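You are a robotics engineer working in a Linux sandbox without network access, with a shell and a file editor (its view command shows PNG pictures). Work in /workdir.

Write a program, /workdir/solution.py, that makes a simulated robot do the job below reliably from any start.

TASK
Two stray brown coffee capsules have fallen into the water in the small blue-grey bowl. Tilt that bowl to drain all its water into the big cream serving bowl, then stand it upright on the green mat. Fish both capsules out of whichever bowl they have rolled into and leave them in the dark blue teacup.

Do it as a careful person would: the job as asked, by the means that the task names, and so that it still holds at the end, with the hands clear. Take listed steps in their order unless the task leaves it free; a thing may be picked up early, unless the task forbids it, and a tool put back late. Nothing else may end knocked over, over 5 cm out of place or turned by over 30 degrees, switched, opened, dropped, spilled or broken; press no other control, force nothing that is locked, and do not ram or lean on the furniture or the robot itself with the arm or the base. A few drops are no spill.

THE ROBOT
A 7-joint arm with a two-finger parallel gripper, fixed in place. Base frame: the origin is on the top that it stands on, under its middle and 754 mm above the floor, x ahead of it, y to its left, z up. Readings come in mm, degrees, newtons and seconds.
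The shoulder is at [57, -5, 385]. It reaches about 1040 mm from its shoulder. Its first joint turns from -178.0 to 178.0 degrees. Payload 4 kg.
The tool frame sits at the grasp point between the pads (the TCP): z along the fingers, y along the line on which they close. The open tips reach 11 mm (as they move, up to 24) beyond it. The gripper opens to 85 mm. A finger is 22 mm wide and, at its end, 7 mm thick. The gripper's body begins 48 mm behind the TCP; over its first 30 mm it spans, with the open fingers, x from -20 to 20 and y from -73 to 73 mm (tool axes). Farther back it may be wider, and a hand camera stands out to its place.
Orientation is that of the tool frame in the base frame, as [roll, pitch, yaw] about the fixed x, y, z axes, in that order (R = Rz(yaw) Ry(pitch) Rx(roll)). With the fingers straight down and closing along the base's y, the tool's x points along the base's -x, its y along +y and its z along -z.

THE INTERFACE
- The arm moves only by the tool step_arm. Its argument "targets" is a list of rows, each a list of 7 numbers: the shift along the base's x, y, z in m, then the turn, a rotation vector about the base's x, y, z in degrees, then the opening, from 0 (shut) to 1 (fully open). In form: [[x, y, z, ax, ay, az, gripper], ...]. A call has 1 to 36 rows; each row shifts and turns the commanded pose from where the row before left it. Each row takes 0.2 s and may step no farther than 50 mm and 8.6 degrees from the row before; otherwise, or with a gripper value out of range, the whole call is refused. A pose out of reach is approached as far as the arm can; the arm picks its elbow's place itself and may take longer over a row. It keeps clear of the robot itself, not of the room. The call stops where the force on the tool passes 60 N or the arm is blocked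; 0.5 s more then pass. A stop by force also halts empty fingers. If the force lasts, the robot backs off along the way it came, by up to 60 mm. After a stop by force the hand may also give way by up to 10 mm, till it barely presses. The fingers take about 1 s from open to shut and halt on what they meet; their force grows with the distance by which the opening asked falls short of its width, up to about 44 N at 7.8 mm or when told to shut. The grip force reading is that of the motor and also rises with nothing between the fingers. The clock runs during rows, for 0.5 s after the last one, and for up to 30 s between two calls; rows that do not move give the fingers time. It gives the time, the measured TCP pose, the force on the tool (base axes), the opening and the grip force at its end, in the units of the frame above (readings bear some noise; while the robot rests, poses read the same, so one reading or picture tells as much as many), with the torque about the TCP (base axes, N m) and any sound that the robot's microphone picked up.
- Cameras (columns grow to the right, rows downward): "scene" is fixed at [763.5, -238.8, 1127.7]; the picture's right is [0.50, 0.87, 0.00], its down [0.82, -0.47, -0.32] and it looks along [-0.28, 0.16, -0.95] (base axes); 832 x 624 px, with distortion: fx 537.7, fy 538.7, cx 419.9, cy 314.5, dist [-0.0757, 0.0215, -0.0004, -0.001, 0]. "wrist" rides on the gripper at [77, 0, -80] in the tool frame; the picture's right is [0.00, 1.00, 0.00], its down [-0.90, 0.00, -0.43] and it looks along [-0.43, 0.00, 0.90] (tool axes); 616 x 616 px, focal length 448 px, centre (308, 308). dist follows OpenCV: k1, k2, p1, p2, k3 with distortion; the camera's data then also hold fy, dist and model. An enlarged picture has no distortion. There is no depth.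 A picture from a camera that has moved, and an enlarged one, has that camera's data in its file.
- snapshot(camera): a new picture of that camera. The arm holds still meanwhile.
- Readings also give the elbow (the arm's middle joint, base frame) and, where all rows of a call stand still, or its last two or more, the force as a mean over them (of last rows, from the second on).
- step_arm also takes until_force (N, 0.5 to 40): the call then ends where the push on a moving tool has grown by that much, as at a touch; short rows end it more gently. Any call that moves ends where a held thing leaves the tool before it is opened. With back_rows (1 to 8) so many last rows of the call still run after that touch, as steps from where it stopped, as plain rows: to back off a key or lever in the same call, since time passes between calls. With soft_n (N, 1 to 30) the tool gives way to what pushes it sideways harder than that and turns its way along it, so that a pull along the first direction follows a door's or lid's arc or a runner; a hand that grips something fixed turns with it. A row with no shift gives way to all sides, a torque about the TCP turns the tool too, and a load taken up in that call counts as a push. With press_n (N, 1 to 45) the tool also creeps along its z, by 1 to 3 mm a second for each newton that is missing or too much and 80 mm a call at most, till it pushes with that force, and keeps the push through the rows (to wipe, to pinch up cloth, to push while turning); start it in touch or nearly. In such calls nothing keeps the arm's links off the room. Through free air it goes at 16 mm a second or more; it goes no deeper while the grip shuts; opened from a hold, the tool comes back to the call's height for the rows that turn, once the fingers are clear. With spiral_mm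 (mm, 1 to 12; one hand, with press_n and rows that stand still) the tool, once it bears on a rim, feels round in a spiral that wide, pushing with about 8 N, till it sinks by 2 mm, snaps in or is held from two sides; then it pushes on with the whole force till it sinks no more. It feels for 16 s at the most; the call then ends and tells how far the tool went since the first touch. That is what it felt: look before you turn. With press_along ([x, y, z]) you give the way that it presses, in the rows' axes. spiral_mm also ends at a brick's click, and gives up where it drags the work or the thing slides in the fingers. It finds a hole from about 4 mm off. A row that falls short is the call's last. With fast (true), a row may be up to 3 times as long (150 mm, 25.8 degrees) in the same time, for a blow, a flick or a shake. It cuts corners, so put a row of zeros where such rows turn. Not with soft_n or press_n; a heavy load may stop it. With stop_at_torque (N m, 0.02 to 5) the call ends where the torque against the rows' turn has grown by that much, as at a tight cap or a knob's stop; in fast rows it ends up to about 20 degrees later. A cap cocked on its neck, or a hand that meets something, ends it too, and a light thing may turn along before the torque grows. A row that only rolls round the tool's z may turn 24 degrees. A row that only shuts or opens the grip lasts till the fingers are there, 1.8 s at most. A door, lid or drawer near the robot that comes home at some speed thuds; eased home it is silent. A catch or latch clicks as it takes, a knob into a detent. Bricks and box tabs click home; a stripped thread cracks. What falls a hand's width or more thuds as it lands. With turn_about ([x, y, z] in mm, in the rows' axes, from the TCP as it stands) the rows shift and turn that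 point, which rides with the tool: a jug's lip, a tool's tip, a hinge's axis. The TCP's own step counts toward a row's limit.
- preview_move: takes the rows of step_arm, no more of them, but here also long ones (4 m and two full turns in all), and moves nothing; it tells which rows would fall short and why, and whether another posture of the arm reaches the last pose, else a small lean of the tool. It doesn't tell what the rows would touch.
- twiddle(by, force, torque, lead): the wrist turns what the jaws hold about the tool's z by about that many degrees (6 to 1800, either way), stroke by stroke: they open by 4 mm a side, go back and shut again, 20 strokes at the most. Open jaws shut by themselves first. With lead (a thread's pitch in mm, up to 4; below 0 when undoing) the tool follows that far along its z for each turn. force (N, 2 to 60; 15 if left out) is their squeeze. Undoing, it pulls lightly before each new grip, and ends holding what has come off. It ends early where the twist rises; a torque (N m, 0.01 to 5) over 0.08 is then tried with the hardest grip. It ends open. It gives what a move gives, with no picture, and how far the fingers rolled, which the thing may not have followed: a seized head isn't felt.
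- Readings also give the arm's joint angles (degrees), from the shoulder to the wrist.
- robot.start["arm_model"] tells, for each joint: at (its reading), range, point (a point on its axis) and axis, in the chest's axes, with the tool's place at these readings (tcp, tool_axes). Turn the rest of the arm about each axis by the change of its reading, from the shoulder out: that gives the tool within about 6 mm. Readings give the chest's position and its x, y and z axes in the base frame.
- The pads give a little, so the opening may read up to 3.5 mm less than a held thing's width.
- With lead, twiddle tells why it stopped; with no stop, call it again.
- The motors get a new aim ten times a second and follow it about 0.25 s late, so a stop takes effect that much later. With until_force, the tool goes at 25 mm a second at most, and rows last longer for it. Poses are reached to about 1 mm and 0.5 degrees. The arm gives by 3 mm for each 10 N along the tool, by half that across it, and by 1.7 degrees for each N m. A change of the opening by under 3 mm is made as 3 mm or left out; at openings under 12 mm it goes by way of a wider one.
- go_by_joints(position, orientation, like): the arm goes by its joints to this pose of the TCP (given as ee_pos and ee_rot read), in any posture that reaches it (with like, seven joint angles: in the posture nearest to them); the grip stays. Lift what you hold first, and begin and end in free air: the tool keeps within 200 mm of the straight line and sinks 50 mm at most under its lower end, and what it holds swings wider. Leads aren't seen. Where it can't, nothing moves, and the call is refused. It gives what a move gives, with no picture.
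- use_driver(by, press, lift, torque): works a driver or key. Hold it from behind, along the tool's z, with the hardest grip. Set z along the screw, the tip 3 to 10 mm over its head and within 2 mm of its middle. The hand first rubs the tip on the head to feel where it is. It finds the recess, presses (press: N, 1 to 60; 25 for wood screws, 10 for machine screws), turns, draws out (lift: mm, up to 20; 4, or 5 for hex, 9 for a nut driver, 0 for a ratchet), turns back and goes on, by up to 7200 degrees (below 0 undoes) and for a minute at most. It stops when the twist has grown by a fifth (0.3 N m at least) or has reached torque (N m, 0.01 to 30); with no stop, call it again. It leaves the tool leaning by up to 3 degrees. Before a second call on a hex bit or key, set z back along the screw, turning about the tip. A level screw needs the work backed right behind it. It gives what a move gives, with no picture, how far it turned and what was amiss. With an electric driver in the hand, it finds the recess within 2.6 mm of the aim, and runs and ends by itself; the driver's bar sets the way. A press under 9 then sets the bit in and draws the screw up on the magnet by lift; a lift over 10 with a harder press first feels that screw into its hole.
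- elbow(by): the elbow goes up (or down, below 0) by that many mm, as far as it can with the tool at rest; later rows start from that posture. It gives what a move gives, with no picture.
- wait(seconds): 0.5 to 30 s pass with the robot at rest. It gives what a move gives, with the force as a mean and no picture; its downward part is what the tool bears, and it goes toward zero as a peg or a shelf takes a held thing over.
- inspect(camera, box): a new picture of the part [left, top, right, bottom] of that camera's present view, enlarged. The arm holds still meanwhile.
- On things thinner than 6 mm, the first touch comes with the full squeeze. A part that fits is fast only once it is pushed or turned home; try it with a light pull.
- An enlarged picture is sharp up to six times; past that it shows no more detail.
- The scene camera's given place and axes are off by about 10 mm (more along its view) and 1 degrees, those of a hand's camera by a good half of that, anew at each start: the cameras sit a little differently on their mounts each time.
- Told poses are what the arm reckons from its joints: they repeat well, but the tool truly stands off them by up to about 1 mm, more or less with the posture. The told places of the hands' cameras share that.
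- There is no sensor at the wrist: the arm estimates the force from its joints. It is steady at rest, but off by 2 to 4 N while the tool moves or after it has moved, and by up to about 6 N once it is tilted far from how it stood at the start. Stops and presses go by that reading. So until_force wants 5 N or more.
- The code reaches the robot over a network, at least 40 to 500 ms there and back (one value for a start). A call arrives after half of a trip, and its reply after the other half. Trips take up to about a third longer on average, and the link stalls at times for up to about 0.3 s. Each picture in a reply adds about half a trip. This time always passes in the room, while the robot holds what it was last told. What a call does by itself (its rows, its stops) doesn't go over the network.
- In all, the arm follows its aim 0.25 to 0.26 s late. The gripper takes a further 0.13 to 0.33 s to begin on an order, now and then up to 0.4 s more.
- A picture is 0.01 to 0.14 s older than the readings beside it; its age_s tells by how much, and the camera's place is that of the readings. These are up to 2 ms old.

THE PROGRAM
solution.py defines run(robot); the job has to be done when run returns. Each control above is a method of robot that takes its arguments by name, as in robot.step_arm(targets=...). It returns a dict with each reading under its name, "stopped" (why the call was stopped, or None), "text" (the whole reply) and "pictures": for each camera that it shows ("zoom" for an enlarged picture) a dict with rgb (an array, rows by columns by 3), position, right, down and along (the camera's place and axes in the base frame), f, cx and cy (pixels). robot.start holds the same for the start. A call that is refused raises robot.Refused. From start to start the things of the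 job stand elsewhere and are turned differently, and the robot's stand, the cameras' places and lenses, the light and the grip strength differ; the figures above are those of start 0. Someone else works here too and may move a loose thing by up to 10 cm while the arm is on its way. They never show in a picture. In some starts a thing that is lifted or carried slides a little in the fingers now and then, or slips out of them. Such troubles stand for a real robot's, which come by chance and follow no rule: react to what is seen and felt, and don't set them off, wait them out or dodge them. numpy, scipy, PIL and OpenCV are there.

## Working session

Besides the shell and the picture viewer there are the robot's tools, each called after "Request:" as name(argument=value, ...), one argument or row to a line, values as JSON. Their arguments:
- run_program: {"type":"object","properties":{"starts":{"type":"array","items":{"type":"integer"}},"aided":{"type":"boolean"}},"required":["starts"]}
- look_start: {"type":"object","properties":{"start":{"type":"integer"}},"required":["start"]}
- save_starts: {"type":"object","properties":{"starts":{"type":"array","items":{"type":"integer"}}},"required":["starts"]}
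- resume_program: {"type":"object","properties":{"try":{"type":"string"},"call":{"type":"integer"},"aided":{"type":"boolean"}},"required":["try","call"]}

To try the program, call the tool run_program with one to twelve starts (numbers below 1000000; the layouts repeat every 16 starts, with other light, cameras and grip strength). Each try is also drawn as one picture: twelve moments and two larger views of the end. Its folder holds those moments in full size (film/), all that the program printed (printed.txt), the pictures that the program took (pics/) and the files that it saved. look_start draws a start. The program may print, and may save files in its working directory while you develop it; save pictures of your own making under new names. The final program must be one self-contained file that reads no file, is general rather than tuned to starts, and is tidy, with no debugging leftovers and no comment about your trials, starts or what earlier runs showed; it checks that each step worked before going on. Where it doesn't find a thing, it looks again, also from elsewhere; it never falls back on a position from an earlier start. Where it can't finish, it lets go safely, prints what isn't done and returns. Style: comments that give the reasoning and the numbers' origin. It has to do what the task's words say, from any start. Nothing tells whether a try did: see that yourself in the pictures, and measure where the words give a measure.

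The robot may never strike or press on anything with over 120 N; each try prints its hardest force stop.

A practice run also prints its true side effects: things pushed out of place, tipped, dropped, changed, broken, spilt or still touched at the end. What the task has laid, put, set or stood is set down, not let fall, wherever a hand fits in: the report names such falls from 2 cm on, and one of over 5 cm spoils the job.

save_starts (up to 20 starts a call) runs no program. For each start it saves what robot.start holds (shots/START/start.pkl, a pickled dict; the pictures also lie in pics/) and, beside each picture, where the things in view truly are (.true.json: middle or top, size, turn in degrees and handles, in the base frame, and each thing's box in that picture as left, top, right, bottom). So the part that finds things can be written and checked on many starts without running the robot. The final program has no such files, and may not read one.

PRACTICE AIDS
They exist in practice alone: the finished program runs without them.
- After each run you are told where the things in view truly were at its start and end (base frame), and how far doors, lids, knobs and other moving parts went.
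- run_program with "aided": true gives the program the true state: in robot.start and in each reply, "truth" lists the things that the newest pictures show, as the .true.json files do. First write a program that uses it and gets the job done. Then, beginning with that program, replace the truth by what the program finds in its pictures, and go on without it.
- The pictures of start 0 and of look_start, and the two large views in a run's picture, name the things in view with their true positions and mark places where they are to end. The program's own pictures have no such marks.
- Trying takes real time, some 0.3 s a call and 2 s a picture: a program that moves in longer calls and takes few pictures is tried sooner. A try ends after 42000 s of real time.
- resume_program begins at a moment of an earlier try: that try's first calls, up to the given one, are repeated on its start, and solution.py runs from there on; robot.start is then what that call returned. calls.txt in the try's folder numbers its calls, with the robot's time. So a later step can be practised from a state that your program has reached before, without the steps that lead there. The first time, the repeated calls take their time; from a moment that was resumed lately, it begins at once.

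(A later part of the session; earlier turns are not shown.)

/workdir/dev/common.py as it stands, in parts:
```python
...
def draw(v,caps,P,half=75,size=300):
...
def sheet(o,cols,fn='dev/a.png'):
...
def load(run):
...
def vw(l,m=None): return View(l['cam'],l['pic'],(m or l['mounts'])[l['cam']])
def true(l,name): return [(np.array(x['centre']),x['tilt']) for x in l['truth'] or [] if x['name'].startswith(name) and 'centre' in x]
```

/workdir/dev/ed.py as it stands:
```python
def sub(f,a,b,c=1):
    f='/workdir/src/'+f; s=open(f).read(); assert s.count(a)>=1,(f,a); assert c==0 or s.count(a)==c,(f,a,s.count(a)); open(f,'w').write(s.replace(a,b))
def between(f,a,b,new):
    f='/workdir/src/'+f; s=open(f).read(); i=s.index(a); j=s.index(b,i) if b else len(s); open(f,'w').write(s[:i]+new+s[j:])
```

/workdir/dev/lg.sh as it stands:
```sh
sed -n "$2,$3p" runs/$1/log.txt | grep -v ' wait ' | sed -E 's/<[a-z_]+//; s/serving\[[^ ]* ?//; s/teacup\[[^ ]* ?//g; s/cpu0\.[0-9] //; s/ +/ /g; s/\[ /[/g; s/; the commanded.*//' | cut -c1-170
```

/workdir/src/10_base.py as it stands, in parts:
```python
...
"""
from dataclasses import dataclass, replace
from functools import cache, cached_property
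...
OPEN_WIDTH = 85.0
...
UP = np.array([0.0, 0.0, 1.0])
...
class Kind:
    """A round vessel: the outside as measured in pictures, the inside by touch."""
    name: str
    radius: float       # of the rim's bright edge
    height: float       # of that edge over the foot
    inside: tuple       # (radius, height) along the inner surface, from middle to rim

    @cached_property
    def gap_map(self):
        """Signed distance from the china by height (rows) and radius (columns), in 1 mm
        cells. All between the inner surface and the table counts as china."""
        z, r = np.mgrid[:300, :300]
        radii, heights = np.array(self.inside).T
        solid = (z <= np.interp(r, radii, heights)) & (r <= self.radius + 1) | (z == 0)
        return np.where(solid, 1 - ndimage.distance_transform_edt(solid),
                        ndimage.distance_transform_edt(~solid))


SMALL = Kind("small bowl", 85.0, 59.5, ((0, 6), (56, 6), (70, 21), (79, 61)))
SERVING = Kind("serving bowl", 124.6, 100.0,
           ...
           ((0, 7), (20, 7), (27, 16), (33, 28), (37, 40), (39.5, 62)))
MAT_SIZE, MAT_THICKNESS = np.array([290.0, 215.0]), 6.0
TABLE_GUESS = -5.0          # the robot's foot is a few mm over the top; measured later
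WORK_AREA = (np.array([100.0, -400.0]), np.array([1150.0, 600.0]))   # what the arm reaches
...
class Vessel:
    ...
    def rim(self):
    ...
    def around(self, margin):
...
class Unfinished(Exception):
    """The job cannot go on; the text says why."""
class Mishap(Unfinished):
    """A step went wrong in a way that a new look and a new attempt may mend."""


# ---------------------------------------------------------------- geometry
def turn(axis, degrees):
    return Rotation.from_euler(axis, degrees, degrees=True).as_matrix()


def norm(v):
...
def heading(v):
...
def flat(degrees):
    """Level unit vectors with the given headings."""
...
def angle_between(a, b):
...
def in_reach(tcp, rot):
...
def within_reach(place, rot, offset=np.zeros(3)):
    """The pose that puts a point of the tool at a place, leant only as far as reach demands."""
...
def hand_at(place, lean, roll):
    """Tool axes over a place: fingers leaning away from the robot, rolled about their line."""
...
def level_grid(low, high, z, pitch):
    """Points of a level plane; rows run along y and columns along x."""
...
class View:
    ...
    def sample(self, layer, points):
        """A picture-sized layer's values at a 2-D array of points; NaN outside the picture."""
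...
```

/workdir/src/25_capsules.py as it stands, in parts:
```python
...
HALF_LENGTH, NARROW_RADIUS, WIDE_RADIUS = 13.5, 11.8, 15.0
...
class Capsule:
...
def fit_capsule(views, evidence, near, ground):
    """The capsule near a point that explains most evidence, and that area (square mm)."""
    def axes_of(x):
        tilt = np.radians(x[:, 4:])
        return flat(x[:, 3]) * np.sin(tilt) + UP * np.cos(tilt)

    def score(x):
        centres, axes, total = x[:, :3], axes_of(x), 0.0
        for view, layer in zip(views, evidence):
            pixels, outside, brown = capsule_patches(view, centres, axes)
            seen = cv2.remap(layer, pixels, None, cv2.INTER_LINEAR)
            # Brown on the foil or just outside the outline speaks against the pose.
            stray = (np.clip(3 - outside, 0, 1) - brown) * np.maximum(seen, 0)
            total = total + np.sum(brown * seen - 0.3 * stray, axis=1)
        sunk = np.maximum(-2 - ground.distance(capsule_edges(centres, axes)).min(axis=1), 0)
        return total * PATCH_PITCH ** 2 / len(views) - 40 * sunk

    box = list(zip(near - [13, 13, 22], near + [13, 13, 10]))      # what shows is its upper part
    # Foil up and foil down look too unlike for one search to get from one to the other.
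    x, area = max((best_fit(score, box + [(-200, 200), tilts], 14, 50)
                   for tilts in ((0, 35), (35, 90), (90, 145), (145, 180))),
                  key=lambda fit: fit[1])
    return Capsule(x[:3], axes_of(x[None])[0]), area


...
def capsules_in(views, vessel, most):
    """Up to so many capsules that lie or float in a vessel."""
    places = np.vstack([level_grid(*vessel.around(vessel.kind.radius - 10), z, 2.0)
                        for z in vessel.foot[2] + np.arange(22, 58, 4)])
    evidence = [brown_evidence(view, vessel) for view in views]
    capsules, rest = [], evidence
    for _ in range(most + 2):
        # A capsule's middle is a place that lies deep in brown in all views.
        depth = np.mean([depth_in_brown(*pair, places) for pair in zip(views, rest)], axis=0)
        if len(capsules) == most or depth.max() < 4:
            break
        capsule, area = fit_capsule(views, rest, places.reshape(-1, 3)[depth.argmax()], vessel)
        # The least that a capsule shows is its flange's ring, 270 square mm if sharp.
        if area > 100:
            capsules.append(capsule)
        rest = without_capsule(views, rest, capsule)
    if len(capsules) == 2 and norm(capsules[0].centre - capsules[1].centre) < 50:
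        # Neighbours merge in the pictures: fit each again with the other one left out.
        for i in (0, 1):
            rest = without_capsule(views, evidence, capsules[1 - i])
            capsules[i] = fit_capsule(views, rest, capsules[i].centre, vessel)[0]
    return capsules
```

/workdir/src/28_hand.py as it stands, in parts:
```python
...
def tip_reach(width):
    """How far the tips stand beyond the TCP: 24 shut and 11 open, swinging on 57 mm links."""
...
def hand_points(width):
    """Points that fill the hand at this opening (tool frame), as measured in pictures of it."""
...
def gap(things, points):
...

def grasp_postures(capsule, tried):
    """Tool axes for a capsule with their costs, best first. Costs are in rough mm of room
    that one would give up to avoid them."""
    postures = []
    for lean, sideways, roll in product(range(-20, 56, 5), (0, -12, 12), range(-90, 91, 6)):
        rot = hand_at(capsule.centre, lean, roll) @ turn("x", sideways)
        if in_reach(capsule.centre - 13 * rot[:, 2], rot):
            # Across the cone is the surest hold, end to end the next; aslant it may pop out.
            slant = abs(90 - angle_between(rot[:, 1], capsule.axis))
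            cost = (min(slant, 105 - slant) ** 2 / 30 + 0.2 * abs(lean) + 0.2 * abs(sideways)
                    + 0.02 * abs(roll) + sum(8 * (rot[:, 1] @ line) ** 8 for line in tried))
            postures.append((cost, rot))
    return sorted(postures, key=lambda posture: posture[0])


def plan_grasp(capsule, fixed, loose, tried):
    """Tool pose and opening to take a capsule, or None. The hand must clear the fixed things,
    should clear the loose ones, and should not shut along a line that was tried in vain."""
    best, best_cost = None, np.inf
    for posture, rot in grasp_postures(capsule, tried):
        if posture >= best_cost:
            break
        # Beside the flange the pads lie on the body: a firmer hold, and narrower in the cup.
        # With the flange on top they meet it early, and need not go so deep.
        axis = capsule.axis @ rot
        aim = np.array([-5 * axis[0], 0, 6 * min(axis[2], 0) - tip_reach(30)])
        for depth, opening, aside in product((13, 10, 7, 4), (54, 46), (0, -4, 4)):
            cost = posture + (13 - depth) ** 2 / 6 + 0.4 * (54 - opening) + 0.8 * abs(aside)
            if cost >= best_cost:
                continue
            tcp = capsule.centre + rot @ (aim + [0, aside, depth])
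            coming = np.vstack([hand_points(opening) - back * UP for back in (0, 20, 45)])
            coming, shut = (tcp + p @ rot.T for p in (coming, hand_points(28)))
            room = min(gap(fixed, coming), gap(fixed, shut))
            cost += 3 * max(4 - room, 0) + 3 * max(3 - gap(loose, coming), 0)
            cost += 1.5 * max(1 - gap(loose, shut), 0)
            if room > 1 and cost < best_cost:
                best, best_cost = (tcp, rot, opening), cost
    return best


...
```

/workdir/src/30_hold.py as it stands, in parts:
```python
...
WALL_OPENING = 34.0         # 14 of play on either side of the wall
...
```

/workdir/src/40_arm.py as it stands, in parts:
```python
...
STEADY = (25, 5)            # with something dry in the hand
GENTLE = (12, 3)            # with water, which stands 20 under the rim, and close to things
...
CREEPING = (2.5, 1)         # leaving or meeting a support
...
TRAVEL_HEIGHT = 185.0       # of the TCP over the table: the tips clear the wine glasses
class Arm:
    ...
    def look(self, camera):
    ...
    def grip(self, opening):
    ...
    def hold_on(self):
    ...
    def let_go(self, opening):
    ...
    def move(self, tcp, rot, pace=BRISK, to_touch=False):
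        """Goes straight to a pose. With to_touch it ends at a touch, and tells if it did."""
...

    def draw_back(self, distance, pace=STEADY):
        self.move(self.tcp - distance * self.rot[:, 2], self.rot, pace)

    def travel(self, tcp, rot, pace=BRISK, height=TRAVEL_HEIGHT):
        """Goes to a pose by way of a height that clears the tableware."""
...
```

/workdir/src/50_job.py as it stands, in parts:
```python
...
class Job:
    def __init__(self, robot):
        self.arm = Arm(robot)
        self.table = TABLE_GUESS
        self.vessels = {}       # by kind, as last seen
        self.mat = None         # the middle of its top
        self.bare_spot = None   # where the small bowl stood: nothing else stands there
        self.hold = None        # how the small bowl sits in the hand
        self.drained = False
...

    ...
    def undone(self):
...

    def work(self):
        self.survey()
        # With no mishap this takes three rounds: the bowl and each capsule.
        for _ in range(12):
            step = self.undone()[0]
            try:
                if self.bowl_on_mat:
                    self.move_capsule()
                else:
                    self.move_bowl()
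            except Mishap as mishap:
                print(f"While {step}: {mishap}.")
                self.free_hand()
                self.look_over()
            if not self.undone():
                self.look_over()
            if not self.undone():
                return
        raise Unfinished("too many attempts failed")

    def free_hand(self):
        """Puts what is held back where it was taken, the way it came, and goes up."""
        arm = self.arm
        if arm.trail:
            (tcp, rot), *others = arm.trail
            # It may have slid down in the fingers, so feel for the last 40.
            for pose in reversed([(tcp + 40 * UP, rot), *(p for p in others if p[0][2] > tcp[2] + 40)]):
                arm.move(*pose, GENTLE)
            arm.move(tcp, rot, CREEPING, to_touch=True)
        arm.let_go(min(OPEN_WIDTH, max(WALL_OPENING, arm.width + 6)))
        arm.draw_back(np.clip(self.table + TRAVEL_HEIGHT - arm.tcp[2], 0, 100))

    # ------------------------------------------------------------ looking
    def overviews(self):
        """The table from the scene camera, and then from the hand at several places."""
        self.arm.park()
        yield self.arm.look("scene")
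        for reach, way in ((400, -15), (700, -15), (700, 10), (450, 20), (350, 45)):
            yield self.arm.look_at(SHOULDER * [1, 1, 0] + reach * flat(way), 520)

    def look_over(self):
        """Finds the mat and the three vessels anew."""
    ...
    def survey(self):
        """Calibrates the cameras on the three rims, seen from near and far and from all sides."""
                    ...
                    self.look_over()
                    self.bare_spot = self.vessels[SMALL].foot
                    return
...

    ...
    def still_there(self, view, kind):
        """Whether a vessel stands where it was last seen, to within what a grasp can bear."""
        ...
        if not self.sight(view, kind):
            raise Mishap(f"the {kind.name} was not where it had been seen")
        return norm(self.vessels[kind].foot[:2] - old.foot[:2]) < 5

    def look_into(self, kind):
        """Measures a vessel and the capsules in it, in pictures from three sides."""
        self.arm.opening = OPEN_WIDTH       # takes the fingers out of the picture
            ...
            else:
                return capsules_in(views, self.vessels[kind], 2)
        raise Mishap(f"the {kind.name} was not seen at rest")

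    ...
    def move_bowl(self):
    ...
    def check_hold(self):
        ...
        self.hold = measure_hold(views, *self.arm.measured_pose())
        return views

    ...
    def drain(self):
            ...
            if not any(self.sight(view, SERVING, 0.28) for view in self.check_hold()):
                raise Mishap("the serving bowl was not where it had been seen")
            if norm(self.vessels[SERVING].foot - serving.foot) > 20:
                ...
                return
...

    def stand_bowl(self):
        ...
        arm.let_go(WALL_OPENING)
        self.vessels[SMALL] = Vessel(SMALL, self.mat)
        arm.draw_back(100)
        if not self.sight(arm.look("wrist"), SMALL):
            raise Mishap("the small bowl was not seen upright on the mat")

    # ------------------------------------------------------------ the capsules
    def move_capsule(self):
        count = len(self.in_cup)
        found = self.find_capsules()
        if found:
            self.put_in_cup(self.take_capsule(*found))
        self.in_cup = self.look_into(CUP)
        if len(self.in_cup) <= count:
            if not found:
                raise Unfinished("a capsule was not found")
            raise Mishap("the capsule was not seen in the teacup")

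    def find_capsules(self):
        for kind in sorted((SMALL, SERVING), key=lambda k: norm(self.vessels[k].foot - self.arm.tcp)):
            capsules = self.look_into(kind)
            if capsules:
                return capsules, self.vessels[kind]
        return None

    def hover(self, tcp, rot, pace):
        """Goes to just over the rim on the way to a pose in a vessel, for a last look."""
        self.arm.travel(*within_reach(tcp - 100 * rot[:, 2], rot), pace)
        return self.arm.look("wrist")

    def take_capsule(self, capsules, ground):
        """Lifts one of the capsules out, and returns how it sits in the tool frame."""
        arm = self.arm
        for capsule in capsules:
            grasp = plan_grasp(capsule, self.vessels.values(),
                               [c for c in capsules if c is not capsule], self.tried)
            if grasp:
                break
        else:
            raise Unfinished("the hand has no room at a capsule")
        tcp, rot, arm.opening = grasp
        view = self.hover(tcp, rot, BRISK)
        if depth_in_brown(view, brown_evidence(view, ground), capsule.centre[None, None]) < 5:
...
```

Request:
run_program(
  starts=[2,5,7,10],
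  aided=true,
)

```text
start 2: the program ran to its end; ended at 269 s after 145 calls; force stops 0; side effects: none; picture: runs/013_start2/film.png
truly, at the start (base frame, mm): washing-up bowl middle [462.0, -27.0, 22.0], turned -3.0 degrees; serving bowl middle [912.0, -68.0, 42.0], turned -107.0 degrees; table mat top [342.0, 230.0, -2.0], turned -3.0 degrees; coffee capsule middle [481.0, -29.0, 23.0], turned -26.0 degrees; teacup middle [784.0, 174.0, 23.0], turned -71.0 degrees; coffee capsule middle [441.0, -26.0, 23.0], turned -23.0 degrees; clip jar clasp middle [397.0, 405.0, 55.0], turned to 0.0 degrees (shut 0.0, open 140.0); clip jar lid middle [400.0, 453.0, 57.0], turned to -0.0 degrees (shut 0.0, open 215.0); wine glass middle [262.0, 405.0, 71.0], turned -3.0 degrees; water jug middle [571.0, 452.0, 97.0], turned -13.0 degrees; wine glass middle [278.0, 500.0, 71.0], turned -3.0 degrees; clip jar middle [400.0, 453.0, 21.0], turned 87.0 degrees; teacup middle [551.0, 298.0, 23.0], turned -33.0 degrees; table mat middle [342.0, 230.0, -5.0], turned -3.0 degrees
truly, at the end (base frame, mm): washing-up bowl middle [342.0, 230.0, 28.0], turned -90.0 degrees; serving bowl middle [912.0, -68.0, 42.0], turned -107.0 degrees; table mat top [342.0, 230.0, -2.0], turned -3.0 degrees; coffee capsule middle [938.0, -51.0, 23.0], turned 107.0 degrees; teacup middle [784.0, 174.0, 23.0], turned -71.0 degrees; coffee capsule middle [936.0, -93.0, 23.0], turned -52.0 degrees; sugar bowl lid middle [822.0, 297.0, 68.0], turned -3.0 degrees; sugar bowl middle [822.0, 297.0, 24.0], turned -3.0 degrees; teaspoon middle [689.0, 179.0, -1.0], turned 91.0 degrees; milk jug middle [693.0, 329.0, 42.0], turned -23.0 degrees; teaspoon middle [644.0,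 182.0, -1.0], turned 87.0 degrees; teacup middle [551.0, 298.0, 23.0], turned -33.0 degrees; berry dish middle [543.0, 163.0, 2.0], turned -3.0 degrees; faceted glass middle [731.0, 457.0, 37.0], turned -3.0 degrees; teapot lid middle [972.0, 412.0, 121.0], turned -13.0 degrees; napkin middle [1011.0, 191.0, -7.0], its own corners [[909.0, 90.0, -8.0], [915.0, 90.0, -7.0], [913.0, 97.0, -6.0], [910.0, 101.0, -4.0]], 26% lying open
truly, parts that move: clip jar clasp turns from 0 (shut) to 140 (open) degrees: 0 at the start, 0 to 0 on the way, 0 at the end; clip jar lid turns from 0 (shut) to 215 (open) degrees: -0 at the start, -0 to -0 on the way, -0 at the end
While putting both capsules into the teacup: the capsule was not where it had been seen.
While putting both capsules into the teacup: the capsule was not where it had been seen.
Stopped, as a capsule was not found. Not done: putting both capsules into the teacup.

start 5: the program ran to its end; ended at 253 s after 143 calls; force stops 0; side effects: none; picture: runs/013_start5/film.png
truly, at the start (base frame, mm): washing-up bowl middle [469.0, -7.0, 22.0], turned 0.0 degrees; serving bowl middle [739.0, 4.0, 42.0], turned 0.0 degrees; table mat top [333.0, 242.0, -2.0], turned 0.0 degrees; coffee capsule middle [489.0, -7.0, 27.0], turned -23.0 degrees; teacup middle [801.0, 210.0, 23.0], turned 92.0 degrees; coffee capsule middle [449.0, -8.0, 27.0], turned -10.0 degrees; wine glass middle [243.0, 412.0, 71.0], turned 0.0 degrees; clip jar clasp middle [378.0, 420.0, 56.0], turned to 0.0 degrees (shut 0.0, open 140.0); wine glass middle [252.0, 507.0, 71.0], turned 0.0 degrees; clip jar lid middle [378.0, 468.0, 58.0], turned to -0.0 degrees (shut 0.0, open 215.0); clip jar middle [378.0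, 468.0, 21.0], turned 90.0 degrees; water jug middle [548.0, 478.0, 97.0], turned -10.0 degrees; table mat middle [333.0, 242.0, -5.0], turned 0.0 degrees
truly, at the end (base frame, mm): washing-up bowl middle [334.0, 245.0, 28.0], turned -89.0 degrees; serving bowl middle [739.0, 4.0, 42.0], turned 0.0 degrees; table mat top [333.0, 242.0, -2.0], turned 0.0 degrees; coffee capsule middle [813.0, 211.0, 34.0], turned 133.0 degrees; teacup middle [801.0, 210.0, 23.0], turned 92.0 degrees; coffee capsule middle [806.0, 191.0, 14.0], turned -72.0 degrees
truly, parts that move: clip jar clasp turns from 0 (shut) to 140 (open) degrees: 0 at the start, 0 to 0 on the way, 0 at the end; clip jar lid turns from 0 (shut) to 215 (open) degrees: -0 at the start, -0 to -0 on the way, -0 at the end

start 7: the program ran to its end; ended at 319 s after 165 calls; force stops 0; side effects: none; picture: runs/013_start7/film.png
truly, at the start (base frame, mm): washing-up bowl middle [448.0, -63.0, 27.0], turned -7.0 degrees; serving bowl middle [791.0, -121.0, 47.0], turned -179.0 degrees; table mat top [343.0, 201.0, 3.0], turned -7.0 degrees; coffee capsule middle [467.0, -66.0, 32.0], turned -29.0 degrees; teacup middle [842.0, 111.0, 28.0], turned 81.0 degrees; coffee capsule middle [427.0, -61.0, 32.0], turned -28.0 degrees; wine glass middle [274.0, 380.0, 76.0], turned -7.0 degrees; clip jar clasp middle [409.0, 372.0, 61.0], turned to 0.0 degrees (shut 0.0, open 140.0); clip jar lid middle [414.0, 420.0, 63.0], turned to -0.0 degrees (shut 0.0, open 215.0)
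truly, at the end (base frame, mm): washing-up bowl middle [343.0, 201.0, 33.0], turned -94.0 degrees; serving bowl middle [791.0, -121.0, 47.0], turned -179.0 degrees; table mat top [343.0, 201.0, 3.0], turned -7.0 degrees; coffee capsule middle [842.0, 101.0, 19.0], turned 16.0 degrees; teacup middle [842.0, 111.0, 28.0], turned 81.0 degrees; coffee capsule middle [743.0, 144.0, 10.0], turned -64.0 degrees; sugar bowl lid middle [826.0, 239.0, 73.0], turned -7.0 degrees; sugar bowl middle [826.0, 239.0, 29.0], turned -7.0 degrees; teaspoon middle [687.0, 130.0, 4.0], turned 87.0 degrees; teaspoon middle [642.0, 135.0, 4.0], turned 83.0 degrees; milk jug middle [700.0, 279.0, 47.0], turned -27.0 degrees; napkin middle [1009.0, 123.0, -1.0], its own corners [[901.0, 28.0, -3.0], [907.0, 28.0, -1.0], [906.0, 35.0, 0.0], [903.0, 39.0, 1.0]], 26% lying open; teapot lid middle [983.0, 346.0, 126.0], turned -17.0 degrees; blueberry middle [564.0, 119.0, 7.0], turned -7.0 degrees; teapot middle [980.0, 347.0, 56.0], turned -17.0 degrees; redcurrant middle [550.0, 100.0, 6.0], turned -167.0 degrees
truly, parts that move: clip jar clasp turns from 0 (shut) to 140 (open) degrees: 0 at the start, 0 to 0 on the way, 0 at the end; clip jar lid turns from 0 (shut) to 215 (open) degrees: -0 at the start, -0 to -0 on the way, -0 at the end
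While putting both capsules into the teacup: the capsule was not seen in the teacup.
Stopped, as a capsule was not found. Not done: putting both capsules into the teacup.

start 10: the program ran to its end; ended at 328 s after 174 calls; force stops 0; side effects: spilled 19 ml or g; something was spilt; picture: runs/013_start10/film.png
truly, at the start (base frame, mm): washing-up bowl middle [471.0, 44.0, 28.0], turned 5.0 degrees; serving bowl middle [781.0, 51.0, 47.0], turned 93.0 degrees; table mat top [315.0, 281.0, 3.0], turned 5.0 degrees; coffee capsule middle [491.0, 46.0, 32.0], turned -18.0 degrees; teacup middle [792.0, 295.0, 28.0], turned -169.0 degrees; coffee capsule middle [451.0, 42.0, 32.0], turned -12.0 degrees
truly, at the end (base frame, mm): washing-up bowl middle [315.0, 282.0, 34.0], turned -82.0 degrees; serving bowl middle [781.0, 51.0, 47.0], turned 93.0 degrees; table mat top [315.0, 281.0, 3.0], turned 5.0 degrees; coffee capsule middle [805.0, 277.0, 35.0], turned -180.0 degrees; teacup middle [792.0, 295.0, 28.0], turned -169.0 degrees; coffee capsule middle [802.0, 303.0, 20.0], turned 49.0 degrees
truly, parts that move: clip jar clasp turns from 0 (shut) to 140 (open) degrees: 0 at the start, 0 to 0 on the way, 0 at the end; clip jar lid turns from 0 (shut) to 215 (open) degrees: -0 at the start, -0 to -0 on the way, -0 at the end
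While draining the small bowl: the small bowl slid down in the fingers.
While draining the small bowl: it slipped out of the fingers.
```

```bash
cd /workdir; sh dev/lg.sh 013_start10 32 62 | grep -v overviews | sed -E 's/ q\[[^]]*\]//; s/coffee \[[^ ]* ?//g' ; echo; grep -nE 'take_capsule|put_in_cup' runs/013_start7/log.txt | sed -E 's/^[0-9]+://; s/<[a-z_]+//; s/(serving|teacup|washing)\[[^ ]* ?//g; s/cpu0\.[0-9] //; s/ +/ /g; s/\[ /[/g; s/ q\[[^]]*\]//' | cut -c1-150 | tail -17; grep PIC runs/013_start2/log.txt | tail -18 | sed -E 's/<[a-z_]+//; s/(serving|teacup|washing)\[[^ ]* ?//g' | head -9; python3 dev/t7.py 013
```

```text
32 take_bowl step 6 t61 [462.1 119.4 43.2] [166 0 6] F[1.3 1.2 1.4] ask34 w34.4 f0.0 
33 take_bowl step 1 t63 [461.6 119.2 43. ] [166 0 6] F[-1.5 1.6 1. ] ask0 w4.0 f21.6 
34 take_bowl step 6 t64 [462.4 119. 58. ] [167 0 6] F[0. 1. -6.2] ask0 w4.0 f22.3 
35 carry step 10 t67 [462.2 119.1 173.5] [166 0 6] F[0.6 -0.2 -6.8] ask0 w6.8 f24.5 
36 check_hold PIC#11 scene washing[471,43,128]/10 
37 check_hold PIC#12 wrist washing[471,42,128]/10 
38 free_hand step 8 t71 [461.6 118.9 82.3] [166 0 6] F[1.4 0.8 -3.9] ask0 w5.3 f23.0 
39 free_hand step 16 t73 [462.7 119.7 71.9] [166 0 6] F[-0.2 0. -3.8] ask0 w4.0 f21.5 stopped in row 7: the force on the tool changed by as much
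40 free_hand step 1 t74 [462.3 119. 71.9] [166 0 6] F[1.5 0.6 0.8] ask34 w34.1 f0.1 
41 free_hand step 4 t76 [459.3 143.4 169.1] [166 0 6] F[0.8 0.2 0.3] ask34 w34.1 f0.1 
46 take_bowl cpu1.7 step 13 t86 [461.2 130. 179.7] [167 0 5] F[1.4 0.5 -0.4] ask34 w34.1 f0.2 
47 take_bowl step 2 t88 [461.3 130.3 110.2] [167 0 5] F[-0.4 0.1 0.4] ask34 w34.1 f0.0 
48 take_bowl PIC#14 wrist washing[470,37,28]/0 
49 take_bowl step 6 t92 [463.9 112.7 43. ] [167 0 5] F[-0.6 -0.4 1.3] ask34 w34.1 f0.1 
50 take_bowl step 1 t94 [463.6 112.6 42.8] [167 0 5] F[-0.9 -1.6 1. ] ask0 w4.0 f21.9 
51 take_bowl step 6 t96 [463.1 113.5 57.5] [167 0 5] F[-0.6 0.1 -5.7] ask0 w4.0 f22.4 
52 carry step 10 t97 [463.3 112.5 101.4] [167 0 5] F[0.3 -0.4 0.8] ask0 w0.0 f20.2 stopped in row 4: the held thing left the tool
53 carry step 2 t98 [463.2 112.5 101.8] [167 0 5] F[0.2 0.6 0.8] ask0 w0.0 f19.7 
54 free_hand step 1 t100 [463.2 112.5 101.7] [167 0 5] F[0.2 0.6 0.7] ask34 w34.1 f0.0 
55 free_hand step 4 t101 [461.1 131.1 179.9] [167 0 5] F[-0.6 0.3 0.9] ask34 w34.1 f0.1 
59 take_bowl cpu1.4 step 13 t111 [467. 120.5 180.3] [166 0 4] F[0.2 0.2 1.3] ask34 w34.1 f0.0 
60 take_bowl step 2 t112 [467.1 120.6 110.8] [166 0 4] F[-0.4 0.7 0.4] ask34 w34.1 f0.0 
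61 take_bowl PIC#16 wrist washing[475,28,28]/0 
62 take_bowl step 6 t116 [467.4 103.7 43.1] [166 0 4] F[-0.7 -0.3 0.5] ask34 w34.1 f0.1 

87 put_in_cup step 1 t186 [831.1 98.6 49.5] [180 -12 7] F[0.1 0.3 -0.6] ask32 w32.0 f0.0 
88 put_in_cup step 8 t188 [812.6 96.1 135.9] [180 -12 7] F[-0.2 0.1 -0.8] ask32 w32.0 f0.1 
108 hover cpu1.1 step 2 t219 [793.8 -151.9 179.5] [-167 -7 -72] F[-0.6 0.2 -0.7] ask54 w54.5 f0.1 
109 hover step 1 t220 [795.8 -151.9 142.9] [-167 -8 -72] F[-0.2 -0.6 0.5] ask54 w54.5 f0.0 
110 hover PIC#31 wrist coffee [836,100,19]/78 coffee [819,-152,32]/64
111 take_capsule step 9 t225 [819.2 -156.8 43.6] [-167 -7 -72] F[-0.1 0.8 0.7] ask54 w54.5 f0.1 
112 take_capsule step 1 t226 [819. -156.7 43.4] [-167 -7 -72] F[-0.3 0.7 0.4] ask34 w34.4 f0.1 
113 take_capsule step 1 t228 [819. -156.8 43.4] [-167 -7 -72] F[-0.3 0.8 0.5] ask30 w30.4 f0.0 
114 take_capsule step 1 t229 [819. -156.8 43.4] [-167 -7 -72] F[-0.3 0.7 0.4] ask26 w29.1 f17.7 
115 take_capsule step 4 t231 [796.5 -152.6 130.2] [-167 -7 -72] F[-0.1 0. -0.8] ask26 w29.1 f18.5 
116 hover cpu1.1 step 2 t234 [796.4 -152.2 179.6] [-167 -7 -72] F[1.1 0.4 -0.5] ask26 w29.1 f18.1 
117 hover step 11 t237 [802.3 99.9 180. ] [-172 -14 -24] F[-1. 0.9 0.5] ask26 w29.1 f18.4 
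118 hover step 1 t238 [802.8 99.6 160.2] [-172 -14 -24] F[0.1 0. 0.7] ask26 w29.1 f18.6 
119 hover PIC#32 wrist coffee [836,100,19]/78 coffee [797,104,146]/70
120 put_in_cup step 9 t242 [824.5 103.9 79.9] [-172 -14 -24] F[0.7 0.4 -0.3] ask26 w28.8 f17.3 stopped in row 9: the force on the tool changed by as m
121 put_in_cup step 1 t244 [823.4 103.4 80.2] [-172 -14 -24] F[0.3 0.2 -0.3] ask34 w34.8 f0.5 
122 put_in_cup step 8 t246 [798.1 100.1 166.6] [-172 -14 -24] F[0.4 0.6 -0.6] ask34 w34.4 f0.1 
90 overviews cpu0.0 PIC#27 scene coffee [926,-76,23]/56 coffee [874,-111,23]/55
93 look_into cpu0.0 PIC#28 wrist coffee [943,-49,23]/56 coffee [883,-118,23]/54 
96 look_into cpu0.0 PIC#29 wrist coffee [932,-65,23]/55 coffee [871,-109,23]/56 
99 look_into cpu0.0 PIC#30 wrist coffee [932,-61,23]/55 coffee [866,-103,23]/54 
102 look_into cpu0.0 PIC#31 wrist coffee [921,-46,23]/55 coffee [872,-110,23]/53
105 look_into cpu0.0 PIC#32 wrist coffee [928,-41,23]/56 coffee [873,-109,23]/53
108 look_into cpu0.0 PIC#33 wrist coffee [937,-33,23]/56 coffee [869,-107,23]/55
111 hover cpu0.0 PIC#34 wrist coffee [886,-52,23]/56 coffee [867,-97,23]/54
117 overviews cpu0.0 PIC#35 scene coffee [924,-63,23]/55 coffee [866,-102,23]/54
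013_start2 #23 serving bowl 1.7s n1/2 [(([ 4.4,  4. , -7.7]), 90, 56)]
013_start2 #31 serving bowl 1.5s n2/2 [(([ 1.2, -0.4, -0.2]), 62, 55), (([-10.6, -10.6,  15.6]), 60, 56)]
013_start2 #39 serving bowl 2.3s n0/2 []
24 triples 3 bad; 20 capsules, err pct [ 2.3  4.5 21.7]
```

View /workdir/dev/a.png

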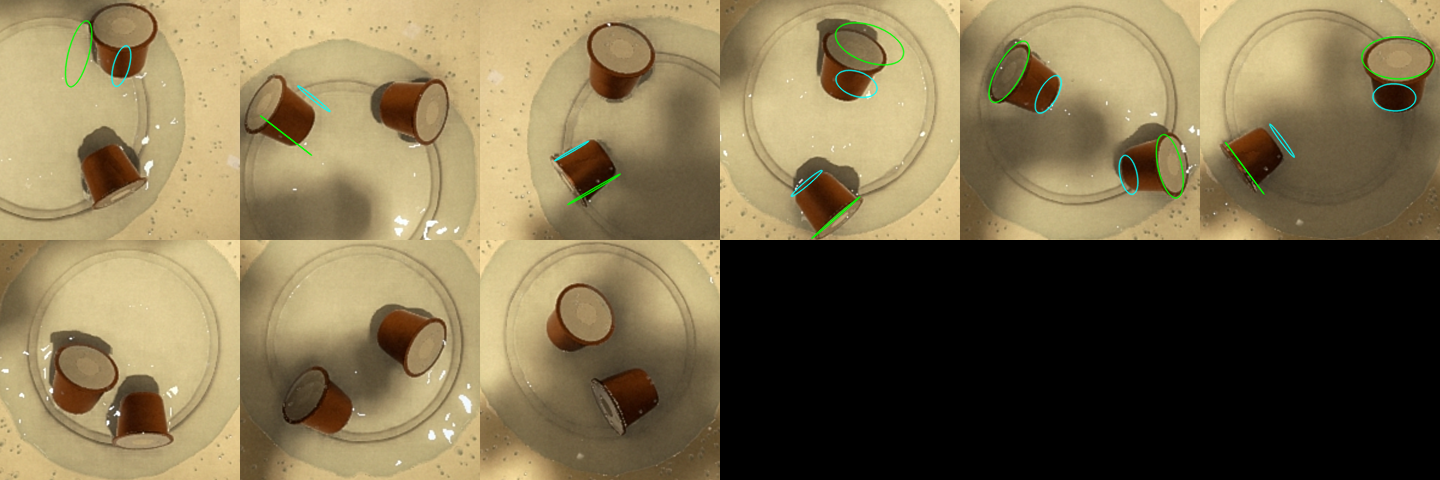

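```bash
cd /workdir && ls -l --time-style=+%d_%H:%M runs/01[23]*/log.txt solution.py | awk '{print $6,$7}'; python3 - <<'E'
exec(open('dev/common.py').read())
L=load('013_start7'); o=[]
P=np.array([743.,144,10]); sc=[l for l in L if l['cam']=='scene' and l['name'].startswith('overv')]
vs=[vw(L[i]) for i in (33,34,35)]; M=load('010_start3')
items=[(v,P) for v in vs]+[(vw(M[54]),np.array([716.,148,8]))]
for v,p in items: o.append(draw(v,[],p,70,260))
o.append(draw(vw(sc[-1]),[],P,200,260))
for ch,lo,hi in ((1,.3,.9),(2,0,.7)):
  for v,p in items:
    e=np.clip(((v.rgb[...,ch]+2)/(v.rgb[...,0]+2)-lo)/(hi-lo),0,1); v.picture=dict(v.picture,rgb=np.dstack([(e*255).astype('u1')]*3)); o.append(draw(v,[],p,70,260))
  a,b=vw(sc[1]),vw(sc[-1]); d=np.abs(cv2.GaussianBlur(np.sqrt(a.rgb+4)-np.sqrt(b.rgb+4),(0,0),1)).max(2); print(np.percentile(d,[50,90,97]))
  b.picture=dict(b.picture,rgb=np.dstack([np.clip(d*150,0,255).astype('u1')]*3)); o.append(draw(b,[],P,200 if ch==1 else 600,260))
sheet(o,5)
E
```

```text
04_00:43 runs/012_start0/log.txt
04_00:16 runs/012_start2/log.txt
04_00:35 runs/012_start5/log.txt
04_00:47 runs/012_start6/log.txt
04_01:26 runs/013_start10/log.txt
04_02:57 runs/013_start2/log.txt
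04_01:19 runs/013_start5/log.txt
04_01:20 runs/013_start7/log.txt
04_01:02 solution.py
[0.1 0.2 2.8]
[0.1 0.2 2.8]
```

View /workdir/dev/a.png

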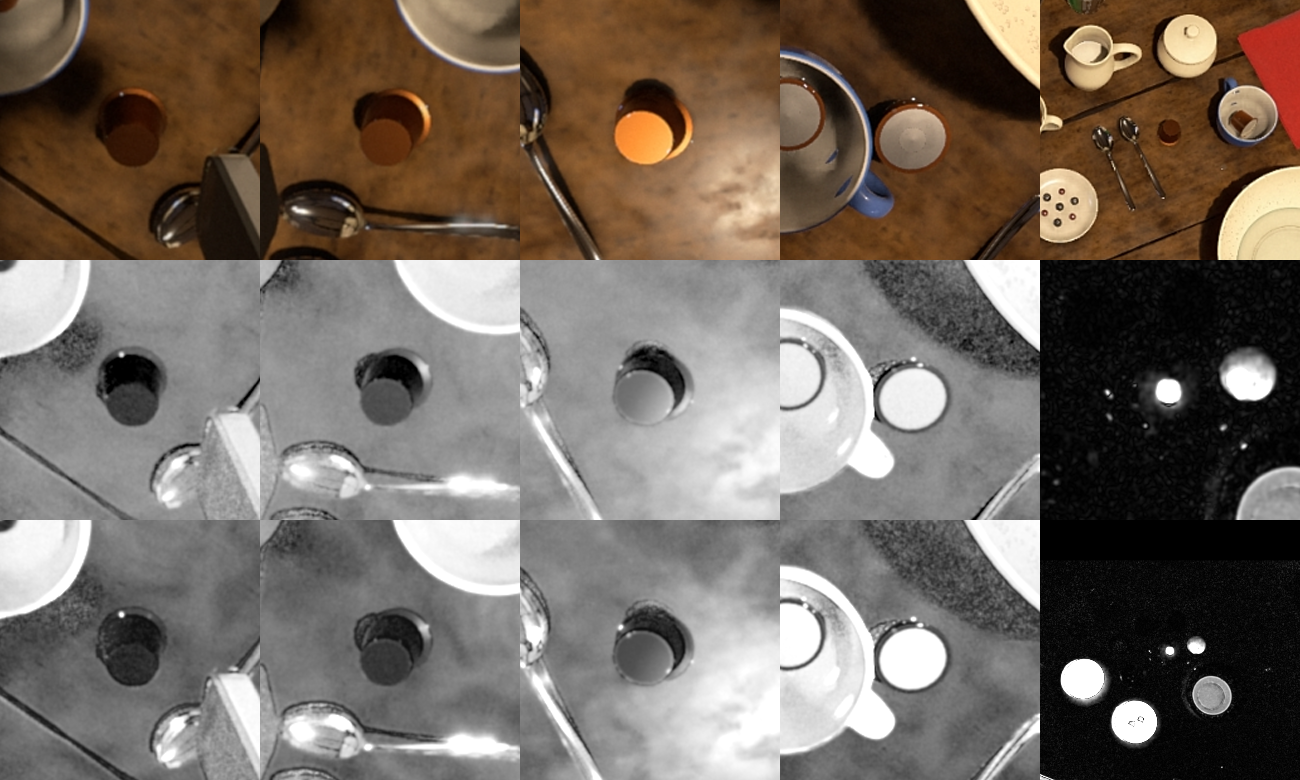

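```bash
cd /workdir && python3 - <<'E'
exec(open('dev/ed.py').read())
sub('10_base.py','from dataclasses import','from contextlib import suppress\nfrom dataclasses import')
sub('10_base.py','''from middle to rim
''','''from middle to rim
    levels: tuple       # the lowest and highest that a capsule's middle lies or floats in it
''')
between('10_base.py','SMALL = Kind','MAT_SIZE, MAT','''SMALL = Kind("small bowl", 85.0, 59.5, ((0, 6), (56, 6), (70, 21), (79, 61)), (19, 28))
SERVING = Kind("serving bowl", 124.6, 100.0,
               ((0, 8), (52, 8), (83, 33), (95, 45), (108, 66), (119, 100)), (27, 39))
CUP = Kind("blue teacup", 43.1, 62.0,
           ((0, 7), (20, 7), (27, 16), (33, 28), (37, 40), (39.5, 62)), (19, 62))
''')
sub('10_base.py','''may mend."""
''','''may mend."""


class Lost(Mishap):
    def __init__(self, kind):
        super().__init__(f"the {kind.name} was not where it had been seen")
''')
between('25_capsules.py','    box = list(zip','    # Foil up and foil','''    box = [(c - 13, c + 13) for c in near[:2]] + [ground.foot[2] + np.array(ground.kind.levels)]
''')
sub('25_capsules.py','''    places = np.vstack([level_grid(*vessel.around(vessel.kind.radius - 10), z, 2.0)
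                        for z in vessel.foot[2] + np.arange(22, 58, 4)])
''','''    lowest, highest = vessel.foot[2] + np.array(vessel.kind.levels)
    places = np.vstack([level_grid(*vessel.around(vessel.kind.radius - 10), z, 2.0)
                        for z in np.arange(lowest + 2, highest + 8, 4)])    # its top shows most
''')
sub('25_capsules.py','''vessel)[0]
    return capsules

''','''vessel)[0]
    return capsules


def new_patches(before, after, table):
    """The middles of capsule-sized patches in which two scene pictures differ. On brown wood
    its colour hardly tells a capsule, but the change does."""
    pitch = 2.0
    grid = level_grid(*WORK_AREA, table + HALF_LENGTH, pitch)
    change = cv2.GaussianBlur(np.sqrt(after.rgb + 4) - np.sqrt(before.rgb + 4), (0, 0), 1)
    # Grain changes the root of the brightness by up to 0.3.
    changed = after.sample(np.abs(change).max(axis=2), grid) > 0.6
    changed = ndimage.binary_fill_holes(ndimage.binary_closing(changed, iterations=2))
    labels, count = ndimage.label(ndimage.binary_opening(changed, iterations=4))
    patches = [grid[labels == label] for label in range(1, count + 1)]
    # A capsule covers 750 to 1100 square mm, and its shadow as much again at the most.
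    return [p.mean(axis=0) for p in patches if 500 < len(p) * pitch ** 2 < 2400]

''')
between('28_hand.py','def grasp_postures',None,'''def grasp_postures(capsule, tried):
    """Tool axes for a capsule with their costs, best first. A cost of 3 weighs as much as a
    mm of missing room. It is best not to shut again along a line that was tried in vain."""
    angles = np.array(list(product(range(-20, 56, 5), range(-90, 91, 6), (0, -12, 12))))
    rots = hand_at(capsule.centre, angles[:, :1], angles[:, 1:2]) @ turn("x", angles[:, 2:])
    closing = rots[:, :, 1]
    # Across the cone is the surest hold, end to end the next; aslant it may pop out.
    slant = np.abs(90 - angle_between(closing, capsule.axis))
    costs = (np.minimum(slant, 105 - slant) ** 2 / 30 + np.abs(angles) @ [0.2, 0.02, 0.2]
             + sum(8 * (closing @ line) ** 8 for line in tried))
    return [(costs[i], rots[i]) for i in np.argsort(costs)]


def plan_grasp(capsule, postures, fixed, loose):
    """Tool pose and opening to take a capsule, or None. The hand must clear the fixed things
    and should clear the loose ones."""
    best, best_cost = None, np.inf
    for posture, rot in postures:
        # Beside the flange the pads lie on the body, which makes the hand narrower in the cup.
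        # With the flange on top they meet it early, and need not go so deep.
        axis = capsule.axis @ rot
        aim = np.array([-3 * axis[0], 0, 6 * min(axis[2], 0) - tip_reach(30)])
        # How far the tips pass the capsule's middle, how wide they come, and how off-centre.
        for depth, opening, aside in product((13, 10, 7, 4), (62, 54, 46), (0, -4, 4)):
            cost = posture + (13 - depth) ** 2 / 6 + (62 - opening) ** 2 / 60 + 0.8 * abs(aside)
            if cost >= best_cost:
                continue
            tcp = capsule.centre + rot @ (aim + [0, aside, depth])
            if not in_reach(tcp, rot):
                continue
            coming = np.vstack([hand_points(opening) - back * UP for back in (0, 20, 45)])
            coming, shut = (tcp + p @ rot.T for p in (coming, hand_points(28)))
            room = min(gap(fixed, coming), gap(fixed, shut))
            cost += 3 * max(4 - room, 0) + 3 * max(3 - gap(loose, coming), 0)
            cost += 1.5 * max(1 - gap(loose, shut), 0)
            if room > 1 and cost < best_cost:
                best, best_cost = (tcp, rot, opening), cost
    return best


def plan_release(held, opening, cup, fixed, inside):
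    """The tool pose that brings a held capsule (tool frame) lowest in the cup on a way straight
    down, with the opened hand clear of the fixed things and of the capsules inside."""
    best, best_cost = None, np.inf
    hand = hand_points(round(opening))
    flange, end = np.split(held.edges, 2)
    load = np.vstack([hand, flange, end, (flange + end) / 2])
    # A capsule reaches 23 from its middle and may sit 8 off in the fingers: only within 6
    # of the cup's middle does it surely miss the rim.
    for lean, roll, aside in product(range(0, 51, 4), range(-90, 91, 30), (0, -6, 6)):
        rot = hand_at(cup.foot, lean, roll)
        posture = 0.1 * lean + 0.03 * abs(roll) + 0.2 * abs(aside)
        base = cup.foot + aside * flat(heading(rot[:, 0])) - rot @ held.centre
        for height in range(74, 22, -2):
            tcp = base + UP * height
            points = tcp + load @ rot.T
            if gap([cup], points) < 2 or gap(inside, points) < 1 or gap(fixed, points) < 6:
                break
            if height + posture < best_cost and in_reach(tcp, rot):
                best, best_cost = (tcp, rot), height + posture
    if best is None:
        raise Mishap("the hand has no room at the teacup")
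    return best


''')
between('50_job.py','    def work','    # ------------------------------------------------------------ looking','''    def work(self):
        self.survey()
        # With no mishap this takes three rounds: the bowl and each capsule.
        for _ in range(16):
            try:
                if self.bowl_on_mat:
                    self.move_capsule()
                else:
                    self.move_bowl()
            except Mishap as mishap:
                print(f"While {self.undone()[0]}: {mishap}.")
                self.free_hand()
                if isinstance(mishap, Lost):
                    self.look_over()
            if not self.undone():
                self.look_over()        # clears the hand, and shows whether the bowl has stayed
                if not self.undone():
                    return
        raise Unfinished("too many attempts failed")

    def free_hand(self):
        """Puts what is held back where it was taken, the way it came, and goes up."""
        arm = self.arm
        if arm.trail:
            (tcp, rot), *later = arm.trail
            # It may have slid down in the fingers, so feel for the last 40.
            way = [(tcp + 40 * UP, rot)] + [pose for pose in later if pose[0][2] > tcp[2] + 40]
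            for pose in reversed(way):
                with suppress(Mishap):      # the pose before a missed one is an easier one
                    arm.move(*pose, GENTLE)
            arm.move(tcp, rot, CREEPING, to_touch=True)
        arm.let_go(np.clip(arm.width + 6, WALL_OPENING, OPEN_WIDTH))
        arm.draw_back(np.clip(self.table + TRAVEL_HEIGHT - arm.tcp[2], 0, 100))

''')
sub('50_job.py','''        yield self.arm.look("scene")
''','''        self.scene = self.arm.look("scene")
        yield self.scene
''')
sub('50_job.py','''        self.bare_spot = None ''','''        self.scene = None       # the last scene picture with the arm parked
        self.tidy_scene = None  # such a picture from before any capsule was carried
        self.bare_spot = None ''')
sub('50_job.py','self.bare_spot = self.vessels[SMALL].foot','self.tidy_scene, self.bare_spot = self.scene, self.vessels[SMALL].foot')
sub('50_job.py','raise Mishap(f"the {kind.name} was not where it had been seen")','raise Lost(kind)')
sub('50_job.py','raise Mishap("the serving bowl was not where it had been seen")','raise Lost(SERVING)')
sub('50_job.py','''    def look_into(self, kind):
        """Measures a vessel and the capsules in it, in pictures from three sides."""''','''    def look_into(self, kind):
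        """Pictures into a vessel from three sides. They also tell its exact place."""''')
sub('50_job.py','return capsules_in(views, self.vessels[kind], 2)','return views')
between('50_job.py','        self.vessels[SMALL] = Vessel(SMALL, self.mat)',None,'''        arm.draw_back(100)
        self.look_over()
        self.tidy_scene = self.scene

    # ------------------------------------------------------------ the capsules
    def move_capsule(self):
        count = len(self.in_cup)
        held = self.fish_capsule() or self.pick_up_stray()
        if held:
            self.put_in_cup(held)
        self.in_cup = capsules_in(self.look_into(CUP), self.vessels[CUP], count + 1)
        if len(self.in_cup) <= count:
            if not held:
                raise Unfinished("a capsule was not found")
            raise Mishap("the capsule was not seen in the teacup")

    def fish_capsule(self):
        """Lifts a capsule out of a bowl and returns it in the tool frame, or None."""
        arm = self.arm
        for kind in sorted((SMALL, SERVING), key=lambda k: norm(self.vessels[k].foot - arm.tcp)):
            views = self.look_into(kind)
            bowl = self.vessels[kind]
            # On restless water they drift between the pictures; then the last one must do.
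            capsules = capsules_in(views, bowl, 2) or capsules_in(views[-1:], bowl, 2)
            for capsule in sorted(capsules, key=lambda c: norm(c.centre - bowl.foot)):
                grasp = plan_grasp(capsule, grasp_postures(capsule, self.tried), [bowl],
                                   set(capsules) - {capsule})
                if grasp:
                    return self.take_capsule(*self.follow_capsule(capsule, grasp, bowl))
            if capsules:
                raise Mishap("the hand had no room at the capsules")
        return None

    def follow_capsule(self, capsule, grasp, bowl):
        """Comes up to a capsule, and plans the grasp anew as long as it is seen to drift."""
        arm = self.arm
        # From 100 back the tips are over the rims, and from 50 back still over the capsules.
        for back, go in ((100, arm.travel), (50, arm.move)):
            tcp, rot, arm.opening = grasp
            go(*within_reach(tcp - back * rot[:, 2], rot))
            seen = capsules_in([arm.look("wrist")], bowl, 2)
            nearest = min(seen, key=lambda c: norm(c.centre - capsule.centre), default=None)
            if nearest and norm((nearest.centre - capsule.centre)[:2]) < 7:
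                break       # one picture tells a place to about 5
            capsule = nearest
            grasp = capsule and plan_grasp(capsule, [(0, rot)], [bowl], set(seen) - {capsule})
            if not grasp:
                raise Mishap("the capsule was not where it had been seen")
        return capsule, grasp

    def pick_up_stray(self):
        """Lifts a capsule that has fallen on the table and returns it as held, or None."""
        self.look_over()
        for place in new_patches(self.tidy_scene, self.scene, self.table):
            vessels = self.vessels.values()
            if all(norm((place - v.foot)[:2]) > v.kind.radius for v in vessels):
                capsule = Capsule(place, -UP)       # however it lies, the fingers square it up
                grasp = plan_grasp(capsule, grasp_postures(capsule, self.tried), vessels, [])
                if grasp:
                    tcp, rot, self.arm.opening = grasp
                    self.arm.travel(*within_reach(tcp - 100 * rot[:, 2], rot))
                    return self.take_capsule(capsule, grasp)
        return None

    def take_capsule(self, capsule, grasp):
        arm = self.arm
        tcp, rot, arm.opening = grasp
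        arm.move(tcp, rot, GENTLE, to_touch=True)
        # Shutting in steps, from under the flange's width on, keeps the squeeze near the
        # least that the jaws can do: the capsule is thin aluminium.
        for opening in (34, 30, 26, 22):
            arm.grip(opening)
            if arm.gripping:
                break
        else:
            self.tried.append(rot[:, 1])
            raise Mishap("the fingers missed the capsule")
        arm.hold_on()
        held = Capsule((capsule.centre - arm.tcp) @ rot * [1, 0, 1], capsule.axis @ rot)
        arm.draw_back(90)
        self.tried = []
        return held

    def put_in_cup(self, held):
        arm = self.arm
        for _ in range(3):
            cup = self.vessels[CUP]
            opening = arm.width + 5     # the pads give by up to 3.5
            tcp, rot = plan_release(held, opening, cup, [self.vessels[SERVING]], self.in_cup)
            arm.travel(*within_reach(np.array([*tcp[:2], cup.rim[2] + 110]), rot), STEADY)
            if self.still_there(arm.look("wrist"), CUP):
                break
        else:
            raise Mishap("the teacup was not seen at rest")
        arm.move(tcp + self.vessels[CUP].foot - cup.foot, rot, GENTLE, to_touch=True)
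        # Stopped with its middle well over the rim, it might roll off outside.
        if (arm.tcp + rot @ held.centre)[2] > cup.rim[2] + 14:
            raise Mishap("the capsule did not go into the teacup")
        arm.let_go(opening)
        arm.move(*within_reach(arm.tcp + 70 * UP, rot), GENTLE)


def run(robot):
    job = Job(robot)
    try:
        job.work()
    except (Unfinished, robot.Refused) as trouble:
        print(f"Stopped, as {trouble}. Not done: {'; '.join(job.undone()) or 'the last check'}.")
        try:
            job.free_hand()
        except (Unfinished, robot.Refused) as hindrance:
            print(f"The hand could not be freed, as {hindrance}.")
''')
sub('40_arm.py','self.move(self.tcp - distance * self.rot[:, 2], self.rot, pace)','self.move(*within_reach(self.tcp - distance * self.rot[:, 2], self.rot), STEADY)')
sub('40_arm.py','distance, pace=STEADY)','distance)')
E
sh dev/mk.sh dev/hook.py; python3 dev/t7.py 013 010_start3 012_start5; cat > dev/t8.py <<'E'
# single-view fits at hovers, and stray patches
exec(open('dev/common.py').read())
E=[]
for run in [r.split('/')[1] for p in sys.argv[1:] for r in sorted(glob.glob(f'runs/{p}*/log.pkl'))]:
    L=load(run)
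    for i,l in enumerate(L):
        if l['name'].startswith(('hover<take','follow')) or (run=='013_start2' and l['name'].startswith('look_into')):
            v=vw(l); ves=min((l['V'][SMALL],l['V'][SERVING]),key=lambda x:norm(x.foot-l['p']))
            t0=time.process_time(); C=capsules_in([v],ves,2); dt=time.process_time()-t0
            tr=[t for t in true(l,'coffee') if norm(t[0][:2]-ves.foot[:2])<ves.kind.radius]
            e=[min((c.centre-t[0] for t in tr),key=norm,default=c.centre) for c in C]; E+=[[norm(x[:2]),abs(x[2]),dt] for x in e]
            if len(C)!=len(tr) or any(norm(x[:2])>5 for x in e): print(run,i,len(tr),e)
print(len(E),np.percentile(E,[50,90,100],axis=0).T)
E
python3 dev/t8.py 013 012_start0; python3 - <<'E'
exec(open('dev/common.py').read())
L=load('013_start7'); sc=[l for l in L if l['cam']=='scene' and l['name'].startswith('overv')]
P=new_patches(vw(sc[1]),vw(sc[-1]),sc[-1]['table']); print(P)
c=Capsule(P[0],-UP); t0=time.process_time(); g=plan_grasp(c,grasp_postures(c,[]),sc[-1]['V'].values(),[]); print(g,time.process_time()-t0)
E
```

```text
013_start2 #23 serving bowl 1.4s n1/2 [(([ 4.1,  4.1, -5.2]), 91, 56)]
013_start2 #31 serving bowl 1.3s n2/2 [(([ 1.2, -0.4, -0.2]), 62, 55), (([-10.5, -10.2,   7.8]), 61, 56)]
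013_start2 #39 serving bowl 1.6s n0/2 []
42 triples 3 bad; 43 capsules, err pct [ 2.8  4.2 16.5]
013_start10 40 1 [array([-0.6, -0.1,  1.7]), array([-128.4,   64.1,    4.9])]
013_start2 42 2 []
013_start2 43 2 []
013_start2 44 2 [array([ 73.7, -99.5,   0.4]), array([ 34.7, -13.6,   7.4])]
012_start0 116 2 [array([-2.8, 11.5, -5.1]), array([ 0.2,  0.7, -2.4])]
012_start0 121 2 [array([-5. , 10.7, -5.2]), array([ 0.1,  0.8, -2.4])]
012_start0 126 2 [array([-4.9, 10.3, -2.4]), array([ 0.6,  1. , -2.6])]
012_start0 131 2 [array([-9.4, 13.1,  5.5])]
012_start0 136 2 [array([-5. ,  8.2, -0.6]), array([ 1.2,  0.4, -3.9])]
42 [[  1.3  11.8 143.6]
 [  3.4   5.8   8.3]
 [  0.6   1.5   1.6]]
[array([738.1, 141.9,  10.2])]
(array([738.1, 141.9,  29.4]), array([[ 1. ,  0.2,  0. ],
       [ 0.2, -1. ,  0. ],
       [ 0. ,  0. , -1. ]]), 62) 5.9289501079999996
```

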